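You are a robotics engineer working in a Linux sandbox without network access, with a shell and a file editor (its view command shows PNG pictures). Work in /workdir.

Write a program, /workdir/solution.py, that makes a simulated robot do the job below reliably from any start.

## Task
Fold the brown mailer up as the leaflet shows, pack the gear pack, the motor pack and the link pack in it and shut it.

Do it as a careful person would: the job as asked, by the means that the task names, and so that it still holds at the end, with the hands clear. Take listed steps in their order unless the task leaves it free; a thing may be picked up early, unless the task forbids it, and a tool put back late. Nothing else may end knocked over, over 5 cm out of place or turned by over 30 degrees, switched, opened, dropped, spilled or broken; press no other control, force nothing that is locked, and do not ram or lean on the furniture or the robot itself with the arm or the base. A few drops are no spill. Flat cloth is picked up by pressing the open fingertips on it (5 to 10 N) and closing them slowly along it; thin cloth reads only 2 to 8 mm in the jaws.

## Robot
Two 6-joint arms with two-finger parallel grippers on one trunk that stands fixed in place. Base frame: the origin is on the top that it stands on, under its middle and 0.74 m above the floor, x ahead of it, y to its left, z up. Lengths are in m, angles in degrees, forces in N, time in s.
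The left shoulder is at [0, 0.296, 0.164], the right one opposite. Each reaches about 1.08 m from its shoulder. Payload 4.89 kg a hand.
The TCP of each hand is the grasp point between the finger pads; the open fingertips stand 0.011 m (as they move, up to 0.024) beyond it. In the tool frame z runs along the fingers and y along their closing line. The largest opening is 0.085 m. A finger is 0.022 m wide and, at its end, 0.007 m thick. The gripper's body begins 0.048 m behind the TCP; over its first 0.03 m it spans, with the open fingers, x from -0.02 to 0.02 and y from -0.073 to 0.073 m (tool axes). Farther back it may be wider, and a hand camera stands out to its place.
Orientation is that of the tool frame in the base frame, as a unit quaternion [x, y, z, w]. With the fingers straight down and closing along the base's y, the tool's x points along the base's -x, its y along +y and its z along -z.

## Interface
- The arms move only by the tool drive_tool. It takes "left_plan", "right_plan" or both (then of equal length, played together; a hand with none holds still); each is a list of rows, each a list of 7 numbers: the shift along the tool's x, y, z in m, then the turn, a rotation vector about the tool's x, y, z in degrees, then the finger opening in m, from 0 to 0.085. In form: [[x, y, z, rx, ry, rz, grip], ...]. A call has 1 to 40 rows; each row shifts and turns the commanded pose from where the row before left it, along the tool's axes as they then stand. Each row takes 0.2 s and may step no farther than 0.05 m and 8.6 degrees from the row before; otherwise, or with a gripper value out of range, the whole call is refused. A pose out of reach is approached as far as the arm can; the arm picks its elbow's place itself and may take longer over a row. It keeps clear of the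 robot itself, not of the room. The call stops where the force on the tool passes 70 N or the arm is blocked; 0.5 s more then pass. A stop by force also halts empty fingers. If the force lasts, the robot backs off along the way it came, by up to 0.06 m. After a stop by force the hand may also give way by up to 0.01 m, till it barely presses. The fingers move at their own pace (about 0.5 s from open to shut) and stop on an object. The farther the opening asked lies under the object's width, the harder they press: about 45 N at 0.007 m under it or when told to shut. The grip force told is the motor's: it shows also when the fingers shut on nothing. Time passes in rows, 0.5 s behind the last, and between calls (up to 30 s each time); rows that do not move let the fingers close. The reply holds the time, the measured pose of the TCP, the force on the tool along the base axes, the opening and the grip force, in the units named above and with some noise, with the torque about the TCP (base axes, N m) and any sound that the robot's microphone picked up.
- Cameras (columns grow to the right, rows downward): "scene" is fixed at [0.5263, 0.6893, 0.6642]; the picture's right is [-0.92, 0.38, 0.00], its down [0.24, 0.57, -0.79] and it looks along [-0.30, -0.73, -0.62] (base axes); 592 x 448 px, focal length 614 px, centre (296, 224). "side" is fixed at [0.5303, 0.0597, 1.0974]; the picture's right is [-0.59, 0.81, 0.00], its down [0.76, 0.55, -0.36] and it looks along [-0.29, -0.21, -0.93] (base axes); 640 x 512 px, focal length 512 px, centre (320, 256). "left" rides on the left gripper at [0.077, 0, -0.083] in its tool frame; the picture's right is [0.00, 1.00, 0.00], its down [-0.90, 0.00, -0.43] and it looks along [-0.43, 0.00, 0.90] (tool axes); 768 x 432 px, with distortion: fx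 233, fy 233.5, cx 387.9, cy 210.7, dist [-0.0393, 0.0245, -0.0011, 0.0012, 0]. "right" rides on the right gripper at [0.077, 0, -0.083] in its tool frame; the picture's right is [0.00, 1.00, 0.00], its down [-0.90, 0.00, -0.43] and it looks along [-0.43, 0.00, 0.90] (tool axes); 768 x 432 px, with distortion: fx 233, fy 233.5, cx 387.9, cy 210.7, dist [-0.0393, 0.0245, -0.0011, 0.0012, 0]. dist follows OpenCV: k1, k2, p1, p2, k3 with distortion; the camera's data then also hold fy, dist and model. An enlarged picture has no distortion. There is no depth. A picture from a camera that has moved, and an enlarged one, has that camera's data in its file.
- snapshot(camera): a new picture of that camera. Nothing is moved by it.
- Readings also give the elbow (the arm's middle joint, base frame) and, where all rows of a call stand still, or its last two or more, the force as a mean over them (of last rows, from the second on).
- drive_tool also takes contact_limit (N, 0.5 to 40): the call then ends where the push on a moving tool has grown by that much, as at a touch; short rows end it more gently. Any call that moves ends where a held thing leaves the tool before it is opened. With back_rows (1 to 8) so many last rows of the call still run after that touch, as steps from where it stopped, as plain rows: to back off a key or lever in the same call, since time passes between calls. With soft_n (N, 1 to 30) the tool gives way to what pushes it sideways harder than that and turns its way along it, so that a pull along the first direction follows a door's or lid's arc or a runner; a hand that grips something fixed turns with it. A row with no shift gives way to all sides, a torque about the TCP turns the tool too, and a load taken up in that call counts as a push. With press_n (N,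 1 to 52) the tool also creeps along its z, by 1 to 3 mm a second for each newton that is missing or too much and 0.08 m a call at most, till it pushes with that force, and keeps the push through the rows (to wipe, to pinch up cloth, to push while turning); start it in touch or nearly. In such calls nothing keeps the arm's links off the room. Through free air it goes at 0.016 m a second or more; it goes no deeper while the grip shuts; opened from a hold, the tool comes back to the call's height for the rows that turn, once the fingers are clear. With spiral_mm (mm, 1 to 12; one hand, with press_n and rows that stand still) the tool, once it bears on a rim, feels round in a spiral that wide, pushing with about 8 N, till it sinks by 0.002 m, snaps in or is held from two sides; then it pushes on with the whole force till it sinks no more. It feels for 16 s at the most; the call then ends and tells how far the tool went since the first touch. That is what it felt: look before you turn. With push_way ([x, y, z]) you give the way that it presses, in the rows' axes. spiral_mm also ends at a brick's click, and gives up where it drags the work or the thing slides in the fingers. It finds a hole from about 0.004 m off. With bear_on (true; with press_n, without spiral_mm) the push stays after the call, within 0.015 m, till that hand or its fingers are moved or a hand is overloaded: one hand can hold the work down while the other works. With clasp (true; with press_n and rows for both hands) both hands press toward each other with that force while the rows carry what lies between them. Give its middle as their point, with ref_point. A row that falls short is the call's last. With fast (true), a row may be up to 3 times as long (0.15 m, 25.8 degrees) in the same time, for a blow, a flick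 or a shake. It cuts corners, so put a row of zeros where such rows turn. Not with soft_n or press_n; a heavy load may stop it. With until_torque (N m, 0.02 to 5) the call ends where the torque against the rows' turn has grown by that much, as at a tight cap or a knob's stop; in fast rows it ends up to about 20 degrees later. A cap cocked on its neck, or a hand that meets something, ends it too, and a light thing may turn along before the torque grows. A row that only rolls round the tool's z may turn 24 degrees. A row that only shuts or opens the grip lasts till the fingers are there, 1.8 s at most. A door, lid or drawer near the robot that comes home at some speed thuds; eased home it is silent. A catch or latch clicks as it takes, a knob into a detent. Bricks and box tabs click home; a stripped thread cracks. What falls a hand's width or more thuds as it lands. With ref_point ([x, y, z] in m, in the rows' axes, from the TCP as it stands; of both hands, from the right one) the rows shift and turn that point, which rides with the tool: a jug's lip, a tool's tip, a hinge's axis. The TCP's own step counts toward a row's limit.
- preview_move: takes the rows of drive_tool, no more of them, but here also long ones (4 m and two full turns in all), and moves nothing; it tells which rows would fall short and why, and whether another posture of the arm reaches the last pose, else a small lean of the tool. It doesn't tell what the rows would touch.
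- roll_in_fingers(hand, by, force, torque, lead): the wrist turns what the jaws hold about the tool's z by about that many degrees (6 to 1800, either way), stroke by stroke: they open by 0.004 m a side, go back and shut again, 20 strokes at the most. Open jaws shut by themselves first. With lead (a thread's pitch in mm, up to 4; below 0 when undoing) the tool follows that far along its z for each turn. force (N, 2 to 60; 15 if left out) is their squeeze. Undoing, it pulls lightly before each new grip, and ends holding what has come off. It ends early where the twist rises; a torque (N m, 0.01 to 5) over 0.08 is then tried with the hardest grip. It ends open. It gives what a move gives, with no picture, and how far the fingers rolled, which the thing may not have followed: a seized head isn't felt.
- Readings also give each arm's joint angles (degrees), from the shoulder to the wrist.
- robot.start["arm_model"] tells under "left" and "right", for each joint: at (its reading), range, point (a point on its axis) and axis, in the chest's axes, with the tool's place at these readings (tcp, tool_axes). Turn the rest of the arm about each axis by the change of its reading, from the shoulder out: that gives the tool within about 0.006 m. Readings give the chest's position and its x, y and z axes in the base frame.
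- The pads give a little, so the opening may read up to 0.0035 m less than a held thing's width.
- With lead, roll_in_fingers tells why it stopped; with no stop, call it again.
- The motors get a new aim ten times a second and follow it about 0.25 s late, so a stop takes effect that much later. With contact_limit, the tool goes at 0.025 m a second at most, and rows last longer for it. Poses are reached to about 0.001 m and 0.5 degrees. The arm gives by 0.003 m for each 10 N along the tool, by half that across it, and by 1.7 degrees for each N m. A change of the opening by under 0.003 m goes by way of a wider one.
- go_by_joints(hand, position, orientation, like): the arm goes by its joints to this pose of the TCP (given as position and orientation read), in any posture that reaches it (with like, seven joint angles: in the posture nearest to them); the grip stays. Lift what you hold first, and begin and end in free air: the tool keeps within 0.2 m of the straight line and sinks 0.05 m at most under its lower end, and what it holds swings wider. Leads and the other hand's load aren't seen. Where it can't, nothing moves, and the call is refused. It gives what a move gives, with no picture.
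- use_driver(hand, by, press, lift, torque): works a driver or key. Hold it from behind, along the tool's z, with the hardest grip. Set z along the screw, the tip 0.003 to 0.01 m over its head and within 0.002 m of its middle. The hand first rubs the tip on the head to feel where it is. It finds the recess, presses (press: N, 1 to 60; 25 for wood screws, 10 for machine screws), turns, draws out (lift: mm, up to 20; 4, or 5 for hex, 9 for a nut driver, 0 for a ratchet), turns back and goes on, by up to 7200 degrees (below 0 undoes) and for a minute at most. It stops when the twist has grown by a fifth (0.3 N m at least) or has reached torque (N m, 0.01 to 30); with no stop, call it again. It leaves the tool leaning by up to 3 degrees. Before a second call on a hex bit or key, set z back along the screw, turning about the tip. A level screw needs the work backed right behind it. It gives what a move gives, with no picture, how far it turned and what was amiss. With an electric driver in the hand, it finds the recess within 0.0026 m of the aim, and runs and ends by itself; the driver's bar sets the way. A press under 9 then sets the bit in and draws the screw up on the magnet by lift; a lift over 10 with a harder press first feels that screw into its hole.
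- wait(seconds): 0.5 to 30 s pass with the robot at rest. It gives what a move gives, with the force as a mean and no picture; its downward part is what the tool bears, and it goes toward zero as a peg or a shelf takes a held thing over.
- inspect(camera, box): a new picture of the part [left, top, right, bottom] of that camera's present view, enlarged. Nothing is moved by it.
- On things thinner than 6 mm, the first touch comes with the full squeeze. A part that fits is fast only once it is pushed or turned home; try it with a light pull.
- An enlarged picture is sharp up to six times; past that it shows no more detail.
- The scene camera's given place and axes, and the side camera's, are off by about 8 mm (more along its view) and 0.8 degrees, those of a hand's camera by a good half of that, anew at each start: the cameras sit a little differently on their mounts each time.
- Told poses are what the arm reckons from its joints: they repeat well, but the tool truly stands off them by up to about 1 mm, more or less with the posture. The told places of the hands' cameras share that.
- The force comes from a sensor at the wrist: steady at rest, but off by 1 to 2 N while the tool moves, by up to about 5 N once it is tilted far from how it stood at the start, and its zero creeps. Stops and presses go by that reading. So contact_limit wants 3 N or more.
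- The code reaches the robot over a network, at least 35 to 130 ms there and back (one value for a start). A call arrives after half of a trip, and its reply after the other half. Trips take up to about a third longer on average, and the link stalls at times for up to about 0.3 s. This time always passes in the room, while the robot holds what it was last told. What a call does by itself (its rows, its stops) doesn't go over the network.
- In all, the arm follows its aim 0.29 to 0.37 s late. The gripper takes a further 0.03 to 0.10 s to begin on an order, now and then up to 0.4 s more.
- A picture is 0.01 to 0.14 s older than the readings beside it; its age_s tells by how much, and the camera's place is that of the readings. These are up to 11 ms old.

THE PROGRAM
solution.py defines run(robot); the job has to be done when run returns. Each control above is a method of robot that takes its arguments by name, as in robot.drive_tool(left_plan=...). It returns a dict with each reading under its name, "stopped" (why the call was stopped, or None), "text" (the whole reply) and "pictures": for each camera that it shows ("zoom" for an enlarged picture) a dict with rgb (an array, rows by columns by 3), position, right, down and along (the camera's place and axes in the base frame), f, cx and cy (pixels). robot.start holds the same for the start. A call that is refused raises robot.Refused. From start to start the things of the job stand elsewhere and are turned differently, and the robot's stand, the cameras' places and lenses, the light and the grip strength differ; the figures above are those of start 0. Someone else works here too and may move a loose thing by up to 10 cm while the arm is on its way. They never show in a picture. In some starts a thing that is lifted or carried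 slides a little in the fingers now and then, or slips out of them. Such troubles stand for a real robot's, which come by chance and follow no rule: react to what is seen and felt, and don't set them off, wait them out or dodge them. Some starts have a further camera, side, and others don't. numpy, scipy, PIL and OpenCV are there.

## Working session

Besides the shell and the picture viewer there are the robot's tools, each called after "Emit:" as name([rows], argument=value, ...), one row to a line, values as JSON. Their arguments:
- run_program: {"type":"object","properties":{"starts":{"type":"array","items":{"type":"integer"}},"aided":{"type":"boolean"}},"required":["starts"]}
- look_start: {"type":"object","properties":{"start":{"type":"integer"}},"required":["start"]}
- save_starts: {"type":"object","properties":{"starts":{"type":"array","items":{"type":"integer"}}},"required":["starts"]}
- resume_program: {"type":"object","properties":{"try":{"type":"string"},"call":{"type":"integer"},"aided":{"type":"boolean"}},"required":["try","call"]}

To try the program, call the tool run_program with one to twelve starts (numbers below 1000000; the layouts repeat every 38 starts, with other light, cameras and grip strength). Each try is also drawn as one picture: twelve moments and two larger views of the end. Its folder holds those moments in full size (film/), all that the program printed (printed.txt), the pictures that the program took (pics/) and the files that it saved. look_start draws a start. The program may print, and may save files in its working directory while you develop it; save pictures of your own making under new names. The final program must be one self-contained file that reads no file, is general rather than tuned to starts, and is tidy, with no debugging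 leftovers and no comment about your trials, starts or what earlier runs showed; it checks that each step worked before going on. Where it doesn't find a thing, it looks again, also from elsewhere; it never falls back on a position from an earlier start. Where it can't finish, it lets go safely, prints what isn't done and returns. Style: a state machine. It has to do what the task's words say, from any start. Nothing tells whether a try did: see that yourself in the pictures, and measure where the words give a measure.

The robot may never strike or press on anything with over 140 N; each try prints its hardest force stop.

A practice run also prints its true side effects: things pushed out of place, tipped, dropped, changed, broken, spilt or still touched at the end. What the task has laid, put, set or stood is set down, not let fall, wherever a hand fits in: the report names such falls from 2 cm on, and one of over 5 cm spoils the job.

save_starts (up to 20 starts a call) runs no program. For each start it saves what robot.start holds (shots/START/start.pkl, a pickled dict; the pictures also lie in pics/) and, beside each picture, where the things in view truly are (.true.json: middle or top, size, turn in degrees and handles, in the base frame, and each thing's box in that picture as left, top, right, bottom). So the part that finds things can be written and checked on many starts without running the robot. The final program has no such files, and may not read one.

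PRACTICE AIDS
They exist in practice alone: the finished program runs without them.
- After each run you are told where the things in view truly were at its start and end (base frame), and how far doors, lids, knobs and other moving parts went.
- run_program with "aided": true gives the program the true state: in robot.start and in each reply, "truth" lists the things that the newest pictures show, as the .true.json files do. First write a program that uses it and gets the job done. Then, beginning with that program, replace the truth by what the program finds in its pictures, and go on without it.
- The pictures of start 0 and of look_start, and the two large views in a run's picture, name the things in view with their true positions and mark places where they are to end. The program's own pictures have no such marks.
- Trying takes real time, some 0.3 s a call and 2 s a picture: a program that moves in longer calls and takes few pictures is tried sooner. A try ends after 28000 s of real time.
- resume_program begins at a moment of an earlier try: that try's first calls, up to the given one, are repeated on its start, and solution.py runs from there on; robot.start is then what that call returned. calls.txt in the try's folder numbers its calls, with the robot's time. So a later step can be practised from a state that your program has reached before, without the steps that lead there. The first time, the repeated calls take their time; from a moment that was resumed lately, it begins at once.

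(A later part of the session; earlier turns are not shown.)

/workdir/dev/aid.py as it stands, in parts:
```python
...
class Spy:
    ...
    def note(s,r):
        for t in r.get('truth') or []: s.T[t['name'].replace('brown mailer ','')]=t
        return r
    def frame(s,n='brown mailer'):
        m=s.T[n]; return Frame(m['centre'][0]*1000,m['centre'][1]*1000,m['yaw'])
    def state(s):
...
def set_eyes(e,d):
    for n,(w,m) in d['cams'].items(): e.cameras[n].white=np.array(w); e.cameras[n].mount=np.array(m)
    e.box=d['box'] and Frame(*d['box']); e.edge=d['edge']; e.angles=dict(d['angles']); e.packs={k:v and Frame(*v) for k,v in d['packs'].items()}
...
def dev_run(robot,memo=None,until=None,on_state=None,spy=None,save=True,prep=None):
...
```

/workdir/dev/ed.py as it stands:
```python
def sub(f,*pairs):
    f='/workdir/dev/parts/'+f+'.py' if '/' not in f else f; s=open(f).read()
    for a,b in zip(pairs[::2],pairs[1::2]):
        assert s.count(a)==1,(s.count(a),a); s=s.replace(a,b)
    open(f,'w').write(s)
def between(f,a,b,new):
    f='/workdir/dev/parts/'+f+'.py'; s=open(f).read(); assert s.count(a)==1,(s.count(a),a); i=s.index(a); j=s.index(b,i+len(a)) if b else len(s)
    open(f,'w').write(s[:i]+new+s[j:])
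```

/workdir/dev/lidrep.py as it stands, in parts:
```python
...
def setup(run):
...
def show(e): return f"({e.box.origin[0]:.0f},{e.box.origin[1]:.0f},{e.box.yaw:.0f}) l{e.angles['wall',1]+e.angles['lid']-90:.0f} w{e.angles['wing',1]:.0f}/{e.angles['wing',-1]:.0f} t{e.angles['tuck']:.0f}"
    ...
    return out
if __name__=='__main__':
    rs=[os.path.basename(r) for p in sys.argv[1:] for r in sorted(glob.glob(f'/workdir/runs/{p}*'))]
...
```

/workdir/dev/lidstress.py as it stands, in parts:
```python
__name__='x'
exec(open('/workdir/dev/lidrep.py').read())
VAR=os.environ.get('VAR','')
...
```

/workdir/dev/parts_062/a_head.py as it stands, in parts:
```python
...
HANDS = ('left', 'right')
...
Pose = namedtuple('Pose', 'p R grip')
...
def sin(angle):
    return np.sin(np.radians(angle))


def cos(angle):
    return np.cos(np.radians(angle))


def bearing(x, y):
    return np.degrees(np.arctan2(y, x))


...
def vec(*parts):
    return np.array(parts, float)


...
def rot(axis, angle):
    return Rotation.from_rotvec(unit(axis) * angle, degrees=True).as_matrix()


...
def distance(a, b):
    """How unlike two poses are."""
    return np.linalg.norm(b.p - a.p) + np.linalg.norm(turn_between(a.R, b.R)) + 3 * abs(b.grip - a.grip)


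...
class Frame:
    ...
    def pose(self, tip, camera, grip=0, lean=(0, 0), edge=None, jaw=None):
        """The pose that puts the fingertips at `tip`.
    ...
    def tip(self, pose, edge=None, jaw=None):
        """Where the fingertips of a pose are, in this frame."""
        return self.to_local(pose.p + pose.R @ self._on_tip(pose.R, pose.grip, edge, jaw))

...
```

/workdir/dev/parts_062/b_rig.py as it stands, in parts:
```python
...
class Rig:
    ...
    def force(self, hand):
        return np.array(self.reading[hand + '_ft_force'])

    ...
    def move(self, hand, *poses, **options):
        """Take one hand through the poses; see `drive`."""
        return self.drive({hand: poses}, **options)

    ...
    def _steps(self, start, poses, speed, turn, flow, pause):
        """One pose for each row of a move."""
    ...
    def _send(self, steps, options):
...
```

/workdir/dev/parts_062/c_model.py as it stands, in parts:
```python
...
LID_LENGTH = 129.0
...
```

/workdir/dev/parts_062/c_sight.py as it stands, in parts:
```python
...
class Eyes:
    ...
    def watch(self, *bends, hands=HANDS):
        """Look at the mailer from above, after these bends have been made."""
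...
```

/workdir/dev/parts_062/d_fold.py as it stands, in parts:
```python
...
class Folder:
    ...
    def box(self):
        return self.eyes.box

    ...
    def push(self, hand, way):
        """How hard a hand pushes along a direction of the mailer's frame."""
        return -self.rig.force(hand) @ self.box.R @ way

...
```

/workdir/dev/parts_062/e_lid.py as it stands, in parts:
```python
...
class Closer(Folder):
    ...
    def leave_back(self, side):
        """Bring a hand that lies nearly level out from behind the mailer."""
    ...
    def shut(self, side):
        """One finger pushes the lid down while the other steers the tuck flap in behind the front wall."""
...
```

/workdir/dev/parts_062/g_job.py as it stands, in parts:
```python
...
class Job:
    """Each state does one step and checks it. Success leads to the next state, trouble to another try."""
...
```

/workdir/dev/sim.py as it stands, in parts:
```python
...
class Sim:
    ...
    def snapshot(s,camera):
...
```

```bash
cd /workdir && cat dev/aid.py; cat > /tmp/r499.py <<'E'
import sys; sys.argv=['x']
src=open('/workdir/dev/lidrep.py').read().split("if __name__")[0]
exec(src)
J,n=setup('062_start499'); S=State
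for st in [None,S.LID,S.RIGHT_WING,S.LEFT_WING,S.SHUT,S.SHUT]:
    J.eyes.watch(*(J.states[st][1] if st else []))
    print(st, show(J.eyes), J.eyes.box.origin.round(1), round(J.eyes.box.yaw,1), {k:round(v,1) for k,v in J.eyes.angles.items() if k[0]=='wall'})
    if st is S.LEFT_WING:
        e=J.eyes
        open('/tmp/memo499.txt','w').write(repr({'state':'SHUT','call':318,'eyes':{'cams':{k:([float(x) for x in c.white],[float(x) for x in c.mount]) for k,c in e.cameras.items()},'box':(float(e.box.origin[0]),float(e.box.origin[1]),float(e.box.yaw)),'edge':float(e.edge),'angles':{k:float(v) for k,v in e.angles.items()},'packs':{}},'grips':{'left':85.0,'right':85.0}}))
E
python3 /tmp/r499.py; sed -n '/def behind/,/^$/p;/def release/,/^$/p;/def pinch/,/^$/p' dev/parts/*.py; cat dev/parts/e_tight.py | grep -n "def "
```

```text
np.set_printoptions(precision=1,suppress=True,linewidth=220)
class Spy:
    """dev wrapper: keeps truth, logs every call"""
    def __init__(s,robot,log=True):
        s.r=robot; s.start=robot.start; s.Refused=robot.Refused; s.T={}; s.log=log; s.n=0; s.shown={}; s.note(robot.start); s.after=None
    def note(s,r):
        for t in r.get('truth') or []: s.T[t['name'].replace('brown mailer ','')]=t
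        return r
    def frame(s,n='brown mailer'):
        m=s.T[n]; return Frame(m['centre'][0]*1000,m['centre'][1]*1000,m['yaw'])
    def state(s):
        out=[]
        for n,t in s.T.items():
            if 'now' in t:
                if abs(t['now']-s.shown.get(n,0))>0.7: s.shown[n]=t['now']; out.append(''.join(w[0] for w in n.split()).upper()+f"={t['now']:.0f}")
            elif 'tilt' in t and n.endswith(('mailer','pack')):
                k=(*[round(c*1000) for c in t['centre']],round(t['yaw']),t['tilt'])
                if k!=s.shown.get(n): s.shown[n]=k; out.append(n[:5]+str(k).replace(' ',''))
        return ' '.join(out)
    def drive_tool(s,**k):
        r=s.note(s.r.drive_tool(**k)); s.n+=1
        if s.log:
            import sys
            f=sys._getframe(1)
            while f.f_code.co_name in('_send','drive','move','travel','press'): f=f.f_back
            B=s.frame() if 'brown mailer' in s.T else Frame(0,0,0); txt=''
            for h in HANDS:
                if h+'_plan' in k:
                    P=Pose(np.array(r[h+'_position'])*1000,Rotation.from_quat(r[h+'_orientation']).as_matrix(),r[h+'_width']*1000)
                    txt+=f" {h[0].upper()}({','.join('%.1f'%v for v in B.tip(P))}) F({','.join('%.0f'%v for v in np.array(r[h+'_ft_force'])@B.R)}) w{P.grip:.0f}"
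            st=r['stopped'] or ''; st='TOUCH' if 'as much as' in st else st[:90]
            snd=' '.join(l for l in r['text'].split('\n') if re.search('click|thud|sound|hear|crack',l))[-100:]
            print(f"{s.n} {r['t']:.0f}s {f.f_code.co_name}{txt} {st} {snd} | {s.state()}")
        if s.after: s.after()
        return r
    def __getattr__(s,n):
        def f(**k):
            s.n+=1; return s.note(getattr(s.r,n)(**k))
        return f
def quiet(): print(' '*2600)
import pickle,base64,zlib
def tname(k):
    if k in('lid','tuck'): return {'lid':'lid','tuck':'tuck flap'}[k]
    if k[0]=='wall': return ('back' if k[1]>0 else 'front')+' wall'
    return ('right ' if k[1]>0 else 'left ')+{'outer':'outer wall','ridge':'wall top','inner':'inner wall','wing':'lid wing','ear':('back' if k[-1]>0 else 'front')+' ear'}[k[0]]
def fr(f): return f and (float(f.origin[0]),float(f.origin[1]),float(f.yaw))
def eyes_state(e): return dict(cams={n:([float(x) for x in c.white],[float(x) for x in c.mount]) for n,c in e.cameras.items()},box=fr(e.box),edge=float(e.edge),angles={k:float(v) for k,v in e.angles.items()},packs={k:fr(v) for k,v in e.packs.items()})
def set_eyes(e,d):
    for n,(w,m) in d['cams'].items(): e.cameras[n].white=np.array(w); e.cameras[n].mount=np.array(m)
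    e.box=d['box'] and Frame(*d['box']); e.edge=d['edge']; e.angles=dict(d['angles']); e.packs={k:v and Frame(*v) for k,v in d['packs'].items()}
class Halt(BaseException): pass
def dev_run(robot,memo=None,until=None,on_state=None,spy=None,save=True,prep=None):
    spy=spy or Spy(robot); job=Job(spy); e=job.eyes; LOG={'states':[],'looks':[],'watch':[]}
    def dump():
        if save: pickle.dump(LOG,open('log.pkl','wb'))
    look,watch=e.look,e.watch
    def look2(*names):
        v=look(*names)
        for n in names: LOG['looks'].append((n,tuple(job.rig.pose(n)) if n in HANDS else None,{k:{a:b for a,b in t.items() if a in('centre','yaw','tilt','now')} for k,t in spy.T.items()},eyes_state(e)))
        return v
    def watch2(*cr,**k):
        LOG['watch'].append((len(LOG['looks']),eyes_state(e),[tuple(c) for c in cr],k))
        try: watch(*cr,**k)
        finally:
            out=f'   SEE ({e.box.origin[0]:.0f},{e.box.origin[1]:.0f},{e.box.yaw:.1f}) q={getattr(OutlineFit,"last",0):.2f}'
            if 'brown mailer' in spy.T: B=spy.frame(); d=B.to_local(e.box.origin); out+=f' err({d[0]:.1f},{d[1]:.1f},{wrap(e.box.yaw-B.yaw):.1f})'
            for n,a in e.angles.items():
                if n!='floor':
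                    t=spy.T.get(tname(n),{}).get('now')
                    if (abs(a-t)>3 if t is not None else abs(a-LOG['watch'][-1][1]['angles'][n])>4) or n in [c[0] for c in cr]: out+=' '+''.join(w[0] for w in tname(n).split()).upper()+f'={a:.0f}'+(f'/{t:.0f}' if t is not None else '')
            print(out)
    e.look,e.watch=look2,watch2
    if not hasattr(OutlineFit,'last'):
        init=OutlineFit.__init__; OutlineFit.last=0
        def init2(s,*a,**k): init(s,*a,**k); OutlineFit.last=s.share
        OutlineFit.__init__=init2
    for st,(step,bn,nxt) in list(job.states.items()):
        def step2(st=st,step=step):
            m=dict(state=st.name,call=spy.n+(memo['call'] if memo else 0),eyes=eyes_state(e),grips={h:float(job.rig.aim[h].grip) for h in HANDS}); LOG['states'].append(m); dump()
            print('==',st.name,m['call'])
            if on_state: on_state(m)
            if st.name==until: raise Halt
            return step()
        job.states[st]=step2,bn,nxt
    if prep: prep(job,spy)
    try:
        if memo:
            set_eyes(e,memo['eyes'])
            if e.edge==np.inf: job.folder=TightCloser(job.rig,e)
            for h in HANDS: job.rig.aim[h]=job.rig.aim[h]._replace(grip=memo['grips'][h])
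            e.views=e.look(*HANDS); job.run(State[memo['state']])
        else: job.run()
    except Halt: pass
    finally: dump()
    spy.shown={}; print('END',spy.state())
    return job
None (326,1,270) l-47 w-0/1 t2 [326.1   0.9   0. ] 270.0 {('wall', 1): np.float64(87.3), ('wall', -1): np.float64(89.5)}
State.LID (328,1,271) l4 w1/0 t2 [328.3   1.1   0. ] 270.6 {('wall', 1): np.float64(86.9), ('wall', -1): np.float64(89.4)}
State.RIGHT_WING (329,1,271) l-1 w90/-1 t-1 [328.8   0.9   0. ] 270.7 {('wall', 1): np.float64(87.2), ('wall', -1): np.float64(89.5)}
State.LEFT_WING (329,1,270) l-1 w89/87 t-1 [328.8   1.3   0. ] 270.3 {('wall', 1): np.float64(87.4), ('wall', -1): np.float64(89.4)}
State.SHUT (326,3,269) l29 w89/87 t65 [326.2   3.4   0. ] 269.3 {('wall', 1): np.float64(84.7), ('wall', -1): np.float64(86.6)}
State.SHUT (321,3,269) l84 w89/87 t90 [320.9   2.8   0. ] 268.7 {('wall', 1): np.float64(84.4), ('wall', -1): np.float64(86.2)}
    def pinch(self, hand, what):
        self.rig.move(hand, regrip(self.rig.aim[hand], 0), rest=2)
        if not 0.8 < self.rig.pose(hand).grip < 6:
            raise Trouble(f'the fingers did not close on {what}')

    def release(self, hand, grip=30, height=150):
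        self.rig.take_stock(hand)
        self.rig.move(hand, self.rig.aim[hand]._replace(grip=grip))
        self.let_go(hand, height)

    def behind(self, side, y, z, tilt, x=35, swing=0):
        """The pose of a hand that lies nearly level behind the back wall, under the lid."""
        return self.box.pose((side * x, y, z), (side * cos(swing), -sin(swing), 0), 0,
                             tilt * vec(side * sin(swing), cos(swing)), edge=-Y)

13:    def place(self):
20:    def route(self, box, goal):
28:    def sweep(self):
35:    def haul(self):
37:        def at(hand, box):
48:    def back_hold(self, side, x):
51:    def front_place(self):
54:    def raise_front(self):
62:    def raise_back(self):
81:    def brace_lid(self, side):
85:    def back_stop(self, side):
90:    def leave_back(self, side):
```

```bash
cd /workdir && (echo "MEMO=$(cat /tmp/memo499.txt)"; cat <<'E'
def run(robot):
    spy=Spy(robot); print(spy.state())
    def after():
        if spy.n>=13:
            spy.note(robot.snapshot(camera='scene')); spy.note(robot.snapshot(camera='side')); print('     ',spy.state())
    spy.after=after
    dev_run(robot,MEMO,spy=spy)
E
) > dev/e10.py && dev/build dev/e10.py
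```

```text
2070 solution.py
```

Emit:
resume_program(try="062_start499", call=318, aided=true)

```text
start 499: the program ran to its end; ended at 658 s after 38 calls; force stops 0; side effects: none; picture: runs/063_start499/film.png
truly, at the start (base frame, m): brown mailer middle [0.356, 0.002, 0.002], turned 101.0 degrees; gear pack middle [0.184, -0.287, 0.008], turned 158.0 degrees; brown mailer inside top [0.352, 0.001, 0.003], turned 101.0 degrees; motor pack middle [0.075, 0.21, 0.009], turned 171.0 degrees; link pack middle [0.207, 0.367, 0.008], turned -127.0 degrees; brown mailer left front ear middle [0.481, -0.112, 0.002], turned to -0.0 degrees (shut 90.0, open 0.0); brown mailer front wall middle [0.457, 0.021, 0.002], turned to 0.0 degrees (shut 90.0, open 0.0); brown mailer left outer wall middle [0.383, -0.14, 0.002], turned to 0.0 degrees (shut 90.0, open 0.0); brown mailer left wall top middle [0.39, -0.18, 0.002], turned to 0.0 degrees (shut 90.0, open 0.0); brown mailer left inner wall middle [0.397, -0.218, 0.002], turned to 0.0 degrees (shut 90.0, open 0.0); brown mailer right front ear middle [0.431, 0.154, 0.002], turned to -0.0 degrees (shut 90.0, open 0.0); brown mailer left back ear middle [0.281, -0.149, 0.002], turned to 0.0 degrees (shut 90.0, open 0.0); brown mailer back wall middle [0.255, -0.017, 0.002], turned to -0.0 degrees (shut 90.0, open 0.0); brown mailer right outer wall middle [0.329, 0.145, 0.002], turned to -0.0 degrees (shut 90.0, open 0.0); brown mailer right wall top middle [0.322, 0.184, 0.002], turned to 0.0 degrees (shut 90.0, open 0.0); brown mailer right back ear middle [0.231, 0.116, 0.002], turned to 0.0 degrees (shut 90.0, open 0.0)
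truly, at the end (base frame, m): brown mailer left wall top middle [0.329, 0.107, 0.074], turned to 94.0 degrees (shut 90.0, open 0.0); brown mailer right wall top middle [0.327, -0.103, 0.074], turned to 92.5 degrees (shut 90.0, open 0.0); brown mailer left lid wing middle [0.328, 0.099, 0.048], turned to 90.7 degrees (shut 90.0, open 0.0); brown mailer right lid wing middle [0.327, -0.094, 0.048], turned to 91.5 degrees (shut 90.0, open 0.0); brown mailer left outer wall middle [0.329, 0.111, 0.038], turned to 89.7 degrees (shut 90.0, open 0.0); brown mailer right outer wall middle [0.327, -0.106, 0.038], turned to 89.6 degrees (shut 90.0, open 0.0); brown mailer left inner wall middle [0.329, 0.103, 0.038], turned to 85.4 degrees (shut 90.0, open 0.0); brown mailer right inner wall middle [0.327, -0.099, 0.038], turned to 86.9 degrees (shut 90.0, open 0.0); brown mailer lid middle [0.328, 0.002, 0.075], turned to 88.8 degrees (shut 90.0, open 0.0); brown mailer tuck flap middle [0.264, 0.003, 0.043], turned to 90.8 degrees (shut 90.0, open 0.0); brown mailer front wall middle [0.261, 0.003, 0.038], turned to 89.7 degrees (shut 90.0, open 0.0); brown mailer back wall middle [0.394, 0.002, 0.038], turned to 90.6 degrees (shut 90.0, open 0.0)
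truly, parts that move: brown mailer left front ear turns from 90 (shut) to 0 (open) degrees: -0 at the start, -76.4 to 151.5 on the way, 89.6 at the end; brown mailer front wall turns from 90 (shut) to 0 (open) degrees: 0 at the start, 0 to 160.8 on the way, 89.7 at the end; brown mailer left outer wall turns from 90 (shut) to 0 (open) degrees: 0 at the start, -0.1 to 90.4 on the way, 89.7 at the end; brown mailer left wall top turns from 90 (shut) to 0 (open) degrees: 0 at the start, 0 to 97.8 on the way, 94 at the end; brown mailer left inner wall turns from 90 (shut) to 0 (open) degrees: 0 at the start, -1 to 108.6 on the way, 85.4 at the end; brown mailer right front ear turns from 90 (shut) to 0 (open) degrees: -0 at the start, -76.4 to 150.1 on the way, 89.6 at the end; brown mailer left back ear turns from 90 (shut) to 0 (open) degrees: 0 at the start, -77.6 to 148.2 on the way, 89.6 at the end; brown mailer back wall turns from 90 (shut) to 0 (open) degrees: -0 at the start, -0.1 to 161.2 on the way, 90.6 at the end
brown(331,1,2,-90,0) gear (336,-50,11,-180,0) motor(334,57,12,-179,0) link (334,7,11,0,0) LLW=91 RLW=92 TF=1 LWT=94 RWT=93 L=-1 LBE=90 LOW=90 RBE=90 ROW=90 LIW=85
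== SHUT 320
3 612s back_stop L(-163.4,109.4,63.5) F(1,-1,-0) w0   | BW=90 LFE=90
4 614s back_stop L(7.0,95.1,53.9) F(0,-1,-0) w0   | RIW=87
5 615s back_stop L(7.1,72.6,54.1) F(1,-1,-1) w0   | 
6 618s hold_lid R(14.4,71.2,295.9) F(0,-1,-1) w85   | 
7 619s hold_lid R(14.6,70.0,245.3) F(0,-1,-0) w85   | 
8 620s hold_lid R(14.3,68.0,239.7) F(1,-1,-1) w14   | 
9 622s pinch R(14.5,67.9,239.9) F(1,-1,-0) w3   | 
10 626s fold_tuck R(15.2,126.7,181.8) F(-1,-3,3) w3   | brown(323,2,14,-90,11) gear (329,-49,23,-180,11) motor(328,58,24,-179,11) link (328,8,23,0,11) TF=114 L=-28
11 628s fold_tuck R(16.0,17.5,213.7) F(1,-3,1) w3   | brown(329,2,2,-90,0) gear (334,-50,11,180,0) motor(333,58,12,-179,0) link (333,7,11,0,0) TF=66 L=7
12 630s fold_tuck R(15.6,-29.1,228.1) F(0,-3,-1) w30   | gear (334,-49,11,180,0) link (333,8,11,0,0) TF=62
13 635s shut R(0.2,78.3,184.1) F(1,1,2) w74   | 
      
14 641s shut R(0.9,-40.7,97.7) F(1,-2,-1) w40 stopped in row 25 (right hand): the held thing left the tool; the commanded pose is now th  | brown(333,2,2,-90,0) gear (338,-50,11,180,0) motor(337,59,12,-179,0) link (337,8,11,0,0) TF=104 L=71 BW=90 FW=91
      
15 642s shut R(0.7,-41.7,97.9) F(-0,-1,2) w40   | brown(334,2,2,-90,0)
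      
16 649s shut R(0.7,-49.0,76.7) F(0,-1,2) w44   | brown(328,2,2,-90,0) gear (332,-50,11,179,0) motor(332,59,12,-180,0) link (332,8,11,-1,0) TF=91 L=89 FW=90
      
17 650s let_go R(0.8,-49.3,127.1) F(0,-1,-0) w44   | 
      
18 653s leave_back L(-249.7,130.0,53.6) F(1,-1,-1) w0   | 
      
19 655s leave_back L(-279.7,150.4,110.1) F(1,-0,-1) w0   | 
      
20 657s look_from L(-178.5,-28.6,219.8) F(-0,0,0) w85 R(180.2,-29.1,219.0) F(0,-1,0) w85   | 
      
   SEE (326,2,269.4) q=0.75 err(0.4,-2.4,-0.6) L=87/89 TF=90/91 RBE=86/90 RIW=90/87 LBE=86/90 LFE=86/90 LWT=90/94 LIW=90/85 LLW=87/91
The mailer is folded, packed and shut.
END brown(328,2,2,-90,0) gear (332,-50,11,179,0) motor(332,59,12,-180,0) link (332,8,11,-1,0) LLW=91 RLW=92 TF=91 LWT=94 RWT=92 L=89 LBE=90 LOW=90 RBE=90 ROW=90 LIW=85 BW=91 LFE=90 RIW=87 FW=90
```

```bash
cd /workdir && cat > dev/e11.py <<'E'
def run(robot):
    spy=Spy(robot)
    for c in ('scene','side','left','right'): spy.note(robot.snapshot(camera=c))
    print(spy.state()); r=robot.start; B=spy.frame(); print(B.origin,B.yaw)
    for h in HANDS:
        P=Pose(np.array(r[h+'_position'])*1000,Rotation.from_quat(r[h+'_orientation']).as_matrix(),r[h+'_width']*1000)
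        print(h,P.p,B.tip(P),P.grip,np.array(r[h+'_ft_force'])@B.R, r[h+'_grip_force'],B.R.T@P.R[:,2]*100)
    print(r['stopped'])
E
dev/build dev/e11.py
```

```text
2070 solution.py
```

Emit:
resume_program(try="062_start499", call=329, aided=true)

```text
start 499: the program ran to its end; ended at 635 s after 4 calls; force stops 0; side effects: none; picture: runs/064_start499/film.png
truly, at the start (base frame, m): brown mailer middle [0.356, 0.002, 0.002], turned 101.0 degrees; gear pack middle [0.184, -0.287, 0.008], turned 158.0 degrees; brown mailer inside top [0.352, 0.001, 0.003], turned 101.0 degrees; motor pack middle [0.075, 0.21, 0.009], turned 171.0 degrees; link pack middle [0.207, 0.367, 0.008], turned -127.0 degrees; brown mailer left front ear middle [0.481, -0.112, 0.002], turned to -0.0 degrees (shut 90.0, open 0.0); brown mailer front wall middle [0.457, 0.021, 0.002], turned to 0.0 degrees (shut 90.0, open 0.0); brown mailer left outer wall middle [0.383, -0.14, 0.002], turned to 0.0 degrees (shut 90.0, open 0.0); brown mailer left wall top middle [0.39, -0.18, 0.002], turned to 0.0 degrees (shut 90.0, open 0.0); brown mailer left inner wall middle [0.397, -0.218, 0.002], turned to 0.0 degrees (shut 90.0, open 0.0); brown mailer right front ear middle [0.431, 0.154, 0.002], turned to -0.0 degrees (shut 90.0, open 0.0); brown mailer left back ear middle [0.281, -0.149, 0.002], turned to 0.0 degrees (shut 90.0, open 0.0); brown mailer back wall middle [0.255, -0.017, 0.002], turned to -0.0 degrees (shut 90.0, open 0.0); brown mailer right outer wall middle [0.329, 0.145, 0.002], turned to -0.0 degrees (shut 90.0, open 0.0); brown mailer right wall top middle [0.322, 0.184, 0.002], turned to 0.0 degrees (shut 90.0, open 0.0); brown mailer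 right back ear middle [0.231, 0.116, 0.002], turned to 0.0 degrees (shut 90.0, open 0.0)
truly, at the end (base frame, m): brown mailer middle [0.329, 0.002, 0.002], turned -89.0 degrees; brown mailer back wall middle [0.395, 0.002, 0.038], turned to 89.6 degrees (shut 90.0, open 0.0); brown mailer lid middle [0.389, 0.002, 0.139], turned to 6.3 degrees (shut 90.0, open 0.0); brown mailer tuck flap middle [0.352, 0.002, 0.216], turned to 61.7 degrees (shut 90.0, open 0.0); brown mailer right lid wing middle [0.362, -0.094, 0.137], turned to 91.5 degrees (shut 90.0, open 0.0); brown mailer left lid wing middle [0.361, 0.098, 0.137], turned to 90.7 degrees (shut 90.0, open 0.0); brown mailer left back ear middle [0.364, 0.107, 0.037], turned to 89.6 degrees (shut 90.0, open 0.0); brown mailer right inner wall middle [0.33, -0.1, 0.038], turned to 86.8 degrees (shut 90.0, open 0.0); brown mailer right wall top middle [0.33, -0.104, 0.074], turned to 92.6 degrees (shut 90.0, open 0.0); brown mailer right outer wall middle [0.33, -0.107, 0.038], turned to 89.6 degrees (shut 90.0, open 0.0); brown mailer left inner wall middle [0.328, 0.103, 0.038], turned to 85.3 degrees (shut 90.0, open 0.0); brown mailer left wall top middle [0.328, 0.107, 0.074], turned to 94.1 degrees (shut 90.0, open 0.0); brown mailer left outer wall middle [0.328, 0.11, 0.038], turned to 89.7 degrees (shut 90.0, open 0.0); brown mailer front wall middle [0.263, 0.001, 0.038], turned to 91.0 degrees (shut 90.0, open 0.0)
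truly, parts that move: brown mailer left front ear turns from 90 (shut) to 0 (open) degrees: -0 at the start, -0 to -0 on the way, -0 at the end; brown mailer front wall turns from 90 (shut) to 0 (open) degrees: 0 at the start, 0 to 91 on the way, 91 at the end; brown mailer left outer wall turns from 90 (shut) to 0 (open) degrees: 0 at the start, 0 to 89.7 on the way, 89.7 at the end; brown mailer left wall top turns from 90 (shut) to 0 (open) degrees: 0 at the start, 0 to 94.1 on the way, 94.1 at the end; brown mailer left inner wall turns from 90 (shut) to 0 (open) degrees: 0 at the start, 0 to 85.3 on the way, 85.3 at the end; brown mailer right front ear turns from 90 (shut) to 0 (open) degrees: -0 at the start, -0 to -0 on the way, -0 at the end; brown mailer left back ear turns from 90 (shut) to 0 (open) degrees: 0 at the start, 0 to 89.6 on the way, 89.6 at the end; brown mailer back wall turns from 90 (shut) to 0 (open) degrees: -0 at the start, -0 to 89.6 on the way, 89.6 at the end
brown(329,2,2,-89,0) gear (334,-50,11,-180,0) motor(332,58,12,-179,0) link (332,7,11,0,0) BW=90 L=6 TF=62 RBE=90 RLW=92 LLW=91 LBE=90 RIW=87 RWT=93 ROW=90 LIW=85 LWT=94 LOW=90 FW=91
[329.   2.   0.] -89.0
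left [425.9  -1.5  59.2] [ 8.9 74.  53.2] 0.0 [ 0.9 -1.1 -0.7] 23.0 [ 15.4 -95.5 -25.3]
right [416.6   2.2 195.5] [  1.2  77.9 184.7] 74.30000000000001 [1.  1.1 2.5] 0.0 [ -0.6 -66.9 -74.3]
None
```

Emit:
resume_program(try="062_start499", call=330, aided=true)

```text
start 499: the program ran to its end; ended at 640 s after 4 calls; force stops 0; side effects: order back is still touched; order lid is still touched; order flap is still touched; picture: runs/065_start499/film.png
truly, at the start (base frame, m): brown mailer middle [0.356, 0.002, 0.002], turned 101.0 degrees; gear pack middle [0.184, -0.287, 0.008], turned 158.0 degrees; brown mailer inside top [0.352, 0.001, 0.003], turned 101.0 degrees; motor pack middle [0.075, 0.21, 0.009], turned 171.0 degrees; link pack middle [0.207, 0.367, 0.008], turned -127.0 degrees; brown mailer left front ear middle [0.481, -0.112, 0.002], turned to -0.0 degrees (shut 90.0, open 0.0); brown mailer front wall middle [0.457, 0.021, 0.002], turned to 0.0 degrees (shut 90.0, open 0.0); brown mailer left outer wall middle [0.383, -0.14, 0.002], turned to 0.0 degrees (shut 90.0, open 0.0); brown mailer left wall top middle [0.39, -0.18, 0.002], turned to 0.0 degrees (shut 90.0, open 0.0); brown mailer left inner wall middle [0.397, -0.218, 0.002], turned to 0.0 degrees (shut 90.0, open 0.0); brown mailer right front ear middle [0.431, 0.154, 0.002], turned to -0.0 degrees (shut 90.0, open 0.0); brown mailer left back ear middle [0.281, -0.149, 0.002], turned to 0.0 degrees (shut 90.0, open 0.0); brown mailer back wall middle [0.255, -0.017, 0.002], turned to -0.0 degrees (shut 90.0, open 0.0); brown mailer right outer wall middle [0.329, 0.145, 0.002], turned to -0.0 degrees (shut 90.0, open 0.0); brown mailer right wall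 top middle [0.322, 0.184, 0.002], turned to 0.0 degrees (shut 90.0, open 0.0); brown mailer right back ear middle [0.231, 0.116, 0.002], turned to 0.0 degrees (shut 90.0, open 0.0)
truly, at the end (base frame, m): brown mailer middle [0.334, 0.002, 0.002], turned -90.0 degrees; brown mailer tuck flap middle [0.289, 0.001, 0.122], turned to 112.2 degrees (shut 90.0, open 0.0); brown mailer back wall middle [0.4, 0.002, 0.038], turned to 90.5 degrees (shut 90.0, open 0.0); brown mailer lid middle [0.349, 0.002, 0.114], turned to 51.8 degrees (shut 90.0, open 0.0); brown mailer front wall middle [0.268, 0.001, 0.038], turned to 91.0 degrees (shut 90.0, open 0.0); brown mailer right lid wing middle [0.332, -0.095, 0.093], turned to 91.5 degrees (shut 90.0, open 0.0); brown mailer left lid wing middle [0.331, 0.098, 0.093], turned to 90.7 degrees (shut 90.0, open 0.0); brown mailer left back ear middle [0.369, 0.107, 0.036], turned to 89.6 degrees (shut 90.0, open 0.0); brown mailer right wall top middle [0.335, -0.104, 0.074], turned to 92.5 degrees (shut 90.0, open 0.0); brown mailer left wall top middle [0.333, 0.107, 0.074], turned to 94.0 degrees (shut 90.0, open 0.0); brown mailer right inner wall middle [0.335, -0.1, 0.038], turned to 86.9 degrees (shut 90.0, open 0.0); brown mailer right outer wall middle [0.335, -0.107, 0.038], turned to 89.6 degrees (shut 90.0, open 0.0); brown mailer left inner wall middle [0.333, 0.103, 0.038], turned to 85.4 degrees (shut 90.0, open 0.0); brown mailer left outer wall middle [0.333, 0.11, 0.038], turned to 89.7 degrees (shut 90.0, open 0.0)
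truly, parts that move: brown mailer left front ear turns from 90 (shut) to 0 (open) degrees: -0 at the start, -0 to -0 on the way, -0 at the end; brown mailer front wall turns from 90 (shut) to 0 (open) degrees: 0 at the start, 0 to 91 on the way, 91 at the end; brown mailer left outer wall turns from 90 (shut) to 0 (open) degrees: 0 at the start, 0 to 89.7 on the way, 89.7 at the end; brown mailer left wall top turns from 90 (shut) to 0 (open) degrees: 0 at the start, 0 to 94.1 on the way, 94 at the end; brown mailer left inner wall turns from 90 (shut) to 0 (open) degrees: 0 at the start, 0 to 85.4 on the way, 85.4 at the end; brown mailer right front ear turns from 90 (shut) to 0 (open) degrees: -0 at the start, -0 to -0 on the way, -0 at the end; brown mailer left back ear turns from 90 (shut) to 0 (open) degrees: 0 at the start, 0 to 89.6 on the way, 89.6 at the end; brown mailer back wall turns from 90 (shut) to 0 (open) degrees: -0 at the start, -0 to 90.5 on the way, 90.5 at the end
brown(334,2,2,-90,0) gear (339,-50,11,-180,0) motor(337,58,12,-179,0) link (338,8,11,0,0) TF=112 BW=90 L=52 FW=91 RLW=92 LLW=91 LBE=90 RWT=92 LWT=94 RIW=87 ROW=90 LIW=85 LOW=90
[334.   2.   0.] -90.0
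left [426.9  -1.4  59.4] [ 7.5 70.1 53.3] 0.0 [1.2 0.8 0.2] 23.0 [ 17.  -95.2 -25.4]
right [299.    1.1 147.1] [  0.8 -28.7 126.2] 41.2 [ 0.1 -4.1  1.8] 2.7 [ -0.5  29.  -95.7]
stopped in row 23 (right hand): the held thing left the tool; the commanded pose is now the measured one
```

```bash
cd /workdir && (echo "MEMO=$(cat /tmp/memo499.txt)"; cat <<'E'
MODE='A'
def run(robot):
    spy=Spy(robot); spy.note(robot.snapshot(camera='side')); print(spy.state())
    spy.after=lambda:(spy.note(robot.snapshot(camera='side')),spy.note(robot.snapshot(camera='scene')),print('    ',spy.state()))
    job=Job(spy); set_eyes(job.eyes,MEMO['eyes']); f=job.folder; rig=job.rig; box=f.box; side=1; hand='right'
    def on_lid(lid, reach=92): return f.hinge + rot(X, lid) @ (0, 1.5, reach)
    def pushing(lid, tilt, grip, reach=92): return box.pose(on_lid(lid, reach), side * X, grip, (0, tilt), jaw=Y)
    def astride(lid, tuck, reach):
        span = f.hinge + rot(X, lid) @ (LID_LENGTH * Z + rot(X, tuck) @ (0, 1.5, reach)) - on_lid(lid)
        return pushing(lid, bearing(-span[1], span[2]), np.linalg.norm(span))
    d=vec(416.6,2.2,195.5)-pushing(-22,42,74).p; print('offset',d)
    way=rig._steps(pushing(-22,42,74),[pushing(-5, 42, 74), astride(16, 64, 42), astride(26, 76, 42), astride(35, 90, 40),
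                 astride(42, 105, 38), astride(50, 116, 34), astride(60, 119, 30), astride(68, 114, 26), astride(74, 104, 20)],35,40,True,None)
    for k,s in enumerate(way):
        if k>14: print(k+1,s.p,round(s.grip,1),round(distance(s,rig.pose(hand)),1))
    rig.aim[hand]=rig.aim[hand]._replace(grip=way[-1].grip)
    if MODE=='A': steps=rig._steps(rig.aim[hand],[way[22]],35,40,False,False)+way[23:]
    if MODE=='B': steps=[rig.aim[hand]]*5+rig._steps(rig.aim[hand],[way[22]],35,40,False,False)+way[23:]
    rig._send({hand:steps},{})
E
) > dev/e12.py && dev/build dev/e12.py
```

```text
2082 solution.py
```

Emit:
resume_program(try="062_start499", call=330, aided=true)

```text
start 499: the program ran to its end; ended at 642 s after 4 calls; force stops 0; side effects: order back is still touched; order flap is still touched; picture: runs/066_start499/film.png
truly, at the start (base frame, m): brown mailer middle [0.356, 0.002, 0.002], turned 101.0 degrees; gear pack middle [0.184, -0.287, 0.008], turned 158.0 degrees; brown mailer inside top [0.352, 0.001, 0.003], turned 101.0 degrees; motor pack middle [0.075, 0.21, 0.009], turned 171.0 degrees; link pack middle [0.207, 0.367, 0.008], turned -127.0 degrees; brown mailer left front ear middle [0.481, -0.112, 0.002], turned to -0.0 degrees (shut 90.0, open 0.0); brown mailer front wall middle [0.457, 0.021, 0.002], turned to 0.0 degrees (shut 90.0, open 0.0); brown mailer left outer wall middle [0.383, -0.14, 0.002], turned to 0.0 degrees (shut 90.0, open 0.0); brown mailer left wall top middle [0.39, -0.18, 0.002], turned to 0.0 degrees (shut 90.0, open 0.0); brown mailer left inner wall middle [0.397, -0.218, 0.002], turned to 0.0 degrees (shut 90.0, open 0.0); brown mailer right front ear middle [0.431, 0.154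, 0.002], turned to -0.0 degrees (shut 90.0, open 0.0); brown mailer left back ear middle [0.281, -0.149, 0.002], turned to 0.0 degrees (shut 90.0, open 0.0); brown mailer back wall middle [0.255, -0.017, 0.002], turned to -0.0 degrees (shut 90.0, open 0.0); brown mailer right outer wall middle [0.329, 0.145, 0.002], turned to -0.0 degrees (shut 90.0, open 0.0); brown mailer right wall top middle [0.322, 0.184, 0.002], turned to 0.0 degrees (shut 90.0, open 0.0); brown mailer right back ear middle [0.231, 0.116, 0.002], turned to 0.0 degrees (shut 90.0, open 0.0)
truly, at the end (base frame, m): brown mailer middle [0.335, 0.002, 0.002], turned -90.0 degrees; brown mailer back wall middle [0.401, 0.002, 0.038], turned to 90.6 degrees (shut 90.0, open 0.0); brown mailer tuck flap middle [0.275, 0.002, 0.085], turned to 104.3 degrees (shut 90.0, open 0.0); brown mailer lid middle [0.339, 0.002, 0.097], turned to 69.6 degrees (shut 90.0, open 0.0); brown mailer front wall middle [0.269, 0.002, 0.038], turned to 91.0 degrees (shut 90.0, open 0.0); brown mailer right lid wing middle [0.33, -0.094, 0.071], turned to 91.5 degrees (shut 90.0, open 0.0); brown mailer left lid wing middle [0.329, 0.099, 0.071], turned to 90.7 degrees (shut 90.0, open 0.0); brown mailer left back ear middle [0.37, 0.107, 0.036], turned to 89.6 degrees (shut 90.0, open 0.0); brown mailer right wall top middle [0.335, -0.103, 0.074], turned to 92.5 degrees (shut 90.0, open 0.0); brown mailer left wall top middle [0.334, 0.107, 0.074], turned to 94.0 degrees (shut 90.0, open 0.0); brown mailer right inner wall middle [0.335, -0.1, 0.038], turned to 86.9 degrees (shut 90.0, open 0.0); brown mailer left inner wall middle [0.334, 0.103, 0.038], turned to 85.4 degrees (shut 90.0, open 0.0); brown mailer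 right outer wall middle [0.335, -0.107, 0.038], turned to 89.6 degrees (shut 90.0, open 0.0); brown mailer left outer wall middle [0.334, 0.11, 0.038], turned to 89.7 degrees (shut 90.0, open 0.0)
truly, parts that move: brown mailer left front ear turns from 90 (shut) to 0 (open) degrees: -0 at the start, -0 to -0 on the way, -0 at the end; brown mailer front wall turns from 90 (shut) to 0 (open) degrees: 0 at the start, 0 to 91 on the way, 91 at the end; brown mailer left outer wall turns from 90 (shut) to 0 (open) degrees: 0 at the start, 0 to 89.7 on the way, 89.7 at the end; brown mailer left wall top turns from 90 (shut) to 0 (open) degrees: 0 at the start, 0 to 94.1 on the way, 94 at the end; brown mailer left inner wall turns from 90 (shut) to 0 (open) degrees: 0 at the start, 0 to 85.4 on the way, 85.4 at the end; brown mailer right front ear turns from 90 (shut) to 0 (open) degrees: -0 at the start, -0 to -0 on the way, -0 at the end; brown mailer left back ear turns from 90 (shut) to 0 (open) degrees: 0 at the start, 0 to 89.6 on the way, 89.6 at the end; brown mailer back wall turns from 90 (shut) to 0 (open) degrees: -0 at the start, -0 to 90.6 on the way, 90.6 at the end
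brown(334,2,2,-90,0) gear (339,-50,11,-180,0) motor(337,58,12,-179,0) link (338,8,11,0,0) TF=109 BW=90 L=52 FW=91 RLW=92 LLW=91 LBE=90 RWT=92 LWT=94 RIW=87 ROW=90
offset [-0.1  0.5  0.7]
16 [317.8   1.2 168.9] 53.1 83.7
17 [313.4   1.2 163.6] 49.1 58.4
18 [309.3   1.2 158.1] 45.2 35.1
19 [305.3   1.2 152.6] 39.8 16.3
20 [301.4   1.1 146.9] 39.8 7.6
21 [297.7   1.1 141.1] 39.8 11.8
22 [294.    1.1 135.4] 39.8 20.4
23 [290.8   1.1 129.3] 39.8 27.6
24 [287.7   1.1 123.2] 39.8 34.1
25 [285.3   1.1 116.8] 39.8 38.1
1 642s run R(1.2,-40.2,102.0) F(1,-2,-1) w40 stopped in row 5 (right hand): the held thing left the tool; the commanded pose is now the  | gear (340,-50,11,-180,0) motor(338,58,12,-179,0) TF=104 L=70 LIW=85
     brown(335,2,2,-90,0) motor(338,59,12,-179,0)
```

```bash
cd /workdir && cat runs/066_start499/printed.txt | tail -8; dev/build dev/e11.py
```

```text
20 [301.4   1.1 146.9] 39.8 7.6
21 [297.7   1.1 141.1] 39.8 11.8
22 [294.    1.1 135.4] 39.8 20.4
23 [290.8   1.1 129.3] 39.8 27.6
24 [287.7   1.1 123.2] 39.8 34.1
25 [285.3   1.1 116.8] 39.8 38.1
1 642s run R(1.2,-40.2,102.0) F(1,-2,-1) w40 stopped in row 5 (right hand): the held thing left the tool; the commanded pose is now the  | gear (340,-50,11,-180,0) motor(338,58,12,-179,0) TF=104 L=70 LIW=85
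     brown(335,2,2,-90,0) motor(338,59,12,-179,0)
2070 solution.py
```

Emit:
resume_program(try="062_start499", call=331, aided=true)

```text
start 499: the program ran to its end; ended at 642 s after 4 calls; force stops 0; side effects: order back is still touched; order flap is still touched; picture: runs/067_start499/film.png
truly, at the start (base frame, m): brown mailer middle [0.356, 0.002, 0.002], turned 101.0 degrees; gear pack middle [0.184, -0.287, 0.008], turned 158.0 degrees; brown mailer inside top [0.352, 0.001, 0.003], turned 101.0 degrees; motor pack middle [0.075, 0.21, 0.009], turned 171.0 degrees; link pack middle [0.207, 0.367, 0.008], turned -127.0 degrees; brown mailer left front ear middle [0.481, -0.112, 0.002], turned to -0.0 degrees (shut 90.0, open 0.0); brown mailer front wall middle [0.457, 0.021, 0.002], turned to 0.0 degrees (shut 90.0, open 0.0); brown mailer left outer wall middle [0.383, -0.14, 0.002], turned to 0.0 degrees (shut 90.0, open 0.0); brown mailer left wall top middle [0.39, -0.18, 0.002], turned to 0.0 degrees (shut 90.0, open 0.0); brown mailer left inner wall middle [0.397, -0.218, 0.002], turned to 0.0 degrees (shut 90.0, open 0.0); brown mailer right front ear middle [0.431, 0.154, 0.002], turned to -0.0 degrees (shut 90.0, open 0.0); brown mailer left back ear middle [0.281, -0.149, 0.002], turned to 0.0 degrees (shut 90.0, open 0.0); brown mailer back wall middle [0.255, -0.017, 0.002], turned to -0.0 degrees (shut 90.0, open 0.0); brown mailer right outer wall middle [0.329, 0.145, 0.002], turned to -0.0 degrees (shut 90.0, open 0.0); brown mailer right wall top middle [0.322, 0.184, 0.002], turned to 0.0 degrees (shut 90.0, open 0.0); brown mailer right back ear middle [0.231, 0.116, 0.002], turned to 0.0 degrees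 (shut 90.0, open 0.0)
truly, at the end (base frame, m): brown mailer middle [0.335, 0.002, 0.002], turned -90.0 degrees; brown mailer tuck flap middle [0.282, 0.002, 0.111], turned to 106.4 degrees (shut 90.0, open 0.0); brown mailer back wall middle [0.401, 0.002, 0.038], turned to 90.5 degrees (shut 90.0, open 0.0); brown mailer lid middle [0.346, 0.002, 0.109], turned to 57.5 degrees (shut 90.0, open 0.0); brown mailer front wall middle [0.269, 0.001, 0.038], turned to 91.0 degrees (shut 90.0, open 0.0); brown mailer right lid wing middle [0.331, -0.094, 0.086], turned to 91.5 degrees (shut 90.0, open 0.0); brown mailer left lid wing middle [0.33, 0.098, 0.086], turned to 90.7 degrees (shut 90.0, open 0.0); brown mailer left back ear middle [0.37, 0.107, 0.036], turned to 89.6 degrees (shut 90.0, open 0.0); brown mailer right wall top middle [0.336, -0.103, 0.074], turned to 92.5 degrees (shut 90.0, open 0.0); brown mailer left wall top middle [0.334, 0.107, 0.074], turned to 94.0 degrees (shut 90.0, open 0.0); brown mailer right inner wall middle [0.336, -0.1, 0.038], turned to 86.9 degrees (shut 90.0, open 0.0); brown mailer right outer wall middle [0.336, -0.107, 0.038], turned to 89.6 degrees (shut 90.0, open 0.0); brown mailer left inner wall middle [0.334, 0.103, 0.038], turned to 85.4 degrees (shut 90.0, open 0.0); brown mailer left outer wall middle [0.334, 0.11, 0.038], turned to 89.7 degrees (shut 90.0, open 0.0)
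truly, parts that move: brown mailer left front ear turns from 90 (shut) to 0 (open) degrees: -0 at the start, -0 to -0 on the way, -0 at the end; brown mailer front wall turns from 90 (shut) to 0 (open) degrees: 0 at the start, 0 to 91 on the way, 91 at the end; brown mailer left outer wall turns from 90 (shut) to 0 (open) degrees: 0 at the start, 0 to 89.7 on the way, 89.7 at the end; brown mailer left wall top turns from 90 (shut) to 0 (open) degrees: 0 at the start, 0 to 94.1 on the way, 94 at the end; brown mailer left inner wall turns from 90 (shut) to 0 (open) degrees: 0 at the start, 0 to 85.4 on the way, 85.4 at the end; brown mailer right front ear turns from 90 (shut) to 0 (open) degrees: -0 at the start, -0 to -0 on the way, -0 at the end; brown mailer left back ear turns from 90 (shut) to 0 (open) degrees: 0 at the start, 0 to 89.6 on the way, 89.6 at the end; brown mailer back wall turns from 90 (shut) to 0 (open) degrees: -0 at the start, -0 to 90.5 on the way, 90.5 at the end
brown(335,2,2,-90,0) gear (340,-50,11,-180,0) motor(338,58,12,-179,0) link (339,8,11,0,0) TF=106 BW=90 L=58 FW=91 RLW=92 LLW=91 LBE=90 RWT=92 LWT=94 RIW=87 ROW=90 LIW=85 LOW=90
[335.   2.   0.] -90.0
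left [427.6  -1.4  59.5] [ 7.4 69.8 53.5] 0.0 [ 1.2  1.6 -0.2] 23.0 [ 16.9 -95.3 -25.3]
right [293.7   1.1 139. ] [  0.9 -34.2 118.2] 40.300000000000004 [ 0.9 -4.9  1.1] 1.4 [ -0.1  32.4 -94.6]
stopped in row 4 (right hand): the held thing left the tool; the commanded pose is now the measured one
```

```bash
cd /workdir && PYTHONPATH=dev python3 - <<'E'
from ed import *
sub('e_lid','''        def on_lid(lid, reach=92):
            return self.hinge + rot(X, lid) @ (0, 1.5, reach)
''','''        def on_lid(lid, reach):
            return self.hinge + rot(X, lid) @ (0, 1.5, reach)
''')
sub('e_lid','''        def astride(lid, tuck, reach):
            span = self.hinge + rot(X, lid) @ (LID_LENGTH * Z + rot(X, tuck) @ (0, 1.5, reach)) - on_lid(lid)
            return pushing(lid, bearing(-span[1], span[2]), np.linalg.norm(span))
''','''        def astride(lid, tuck, on_flap, reach=92):
            span = self.hinge + rot(X, lid) @ (LID_LENGTH * Z + rot(X, tuck) @ (0, 1.5, on_flap)) - on_lid(lid, reach)
            return pushing(lid, bearing(-span[1], span[2]), np.linalg.norm(span), reach)
''')
sub('e_lid','''                 astride(42, 105, 38), astride(50, 116, 34), astride(60, 119, 30), astride(68, 114, 26),
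                 astride(74, 104, 20), speed=35, flow=True)
        rig.move(hand, *[pushing(lid, 0, 44, 98) for lid in (78, 82, 86, 90.5)], speed=30, flow=True,
                 rest=self.SETTING_ROWS)
        if self.push(hand, -Z) > 12:
''','''                 astride(42, 105, 38, 90), astride(50, 116, 34, 88), astride(60, 119, 30, 88),
                 astride(68, 114, 26, 89), astride(74, 104, 20), speed=35, flow=True)
        jammed = rig.move(hand, *[pushing(lid, 0, 44, 98) for lid in (78, 82, 86, 90.5)], speed=30, flow=True,
                          rest=self.SETTING_ROWS, contact_limit=20)
        if jammed or self.push(hand, -Z) > 12:
''')
E
(echo "MEMO=$(cat /tmp/memo499.txt)"; cat <<'E'
def run(robot):
    spy=Spy(robot,log=False); spy.note(robot.snapshot(camera='side')); spy.state()
    def after():
        spy.note(robot.snapshot(camera='side')); T=spy.T
        bw,l,t,fw=(T[k]['now'] for k in('back wall','lid','tuck flap','front wall')); l+=bw-90
        y=66.5+73*cos(bw)-129*sin(l)-66.5*sin(l+t); z=74.5+129*cos(l)+66.5*cos(l+t)
        print(f"L={l:.1f} TF={t:.1f} tip z={z:.0f} margin={y+66.5+73*cos(fw)-3:.1f} box={T['brown mailer']['centre'][0]}")
    spy.after=after
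    job=Job(spy); set_eyes(job.eyes,MEMO['eyes']); f=job.folder; rig=job.rig
    rig.aim['right']=rig.aim['right']._replace(grip=74)
    rig.travel=lambda *a,**k:None
    drive=rig.drive
    def split(ways,speed=100,turn=40,flow=False,**k):
        if speed!=35: return drive(ways,speed,turn,flow,**k)
        way=rig._steps(rig.aim['right'],ways['right'],speed,turn,flow,None); print(len(way),[round(s.grip) for s in way])
        for a,b in((0,18),(18,20),(20,22),(22,24),(24,40)): print(rig._send({'right':way[a:b]},{}),rig.force('right'))
    rig.drive=split
    f.shut(1); f.leave_back(-1)
E
) > dev/e13.py && dev/build dev/e13.py
```

```text
2081 solution.py
```

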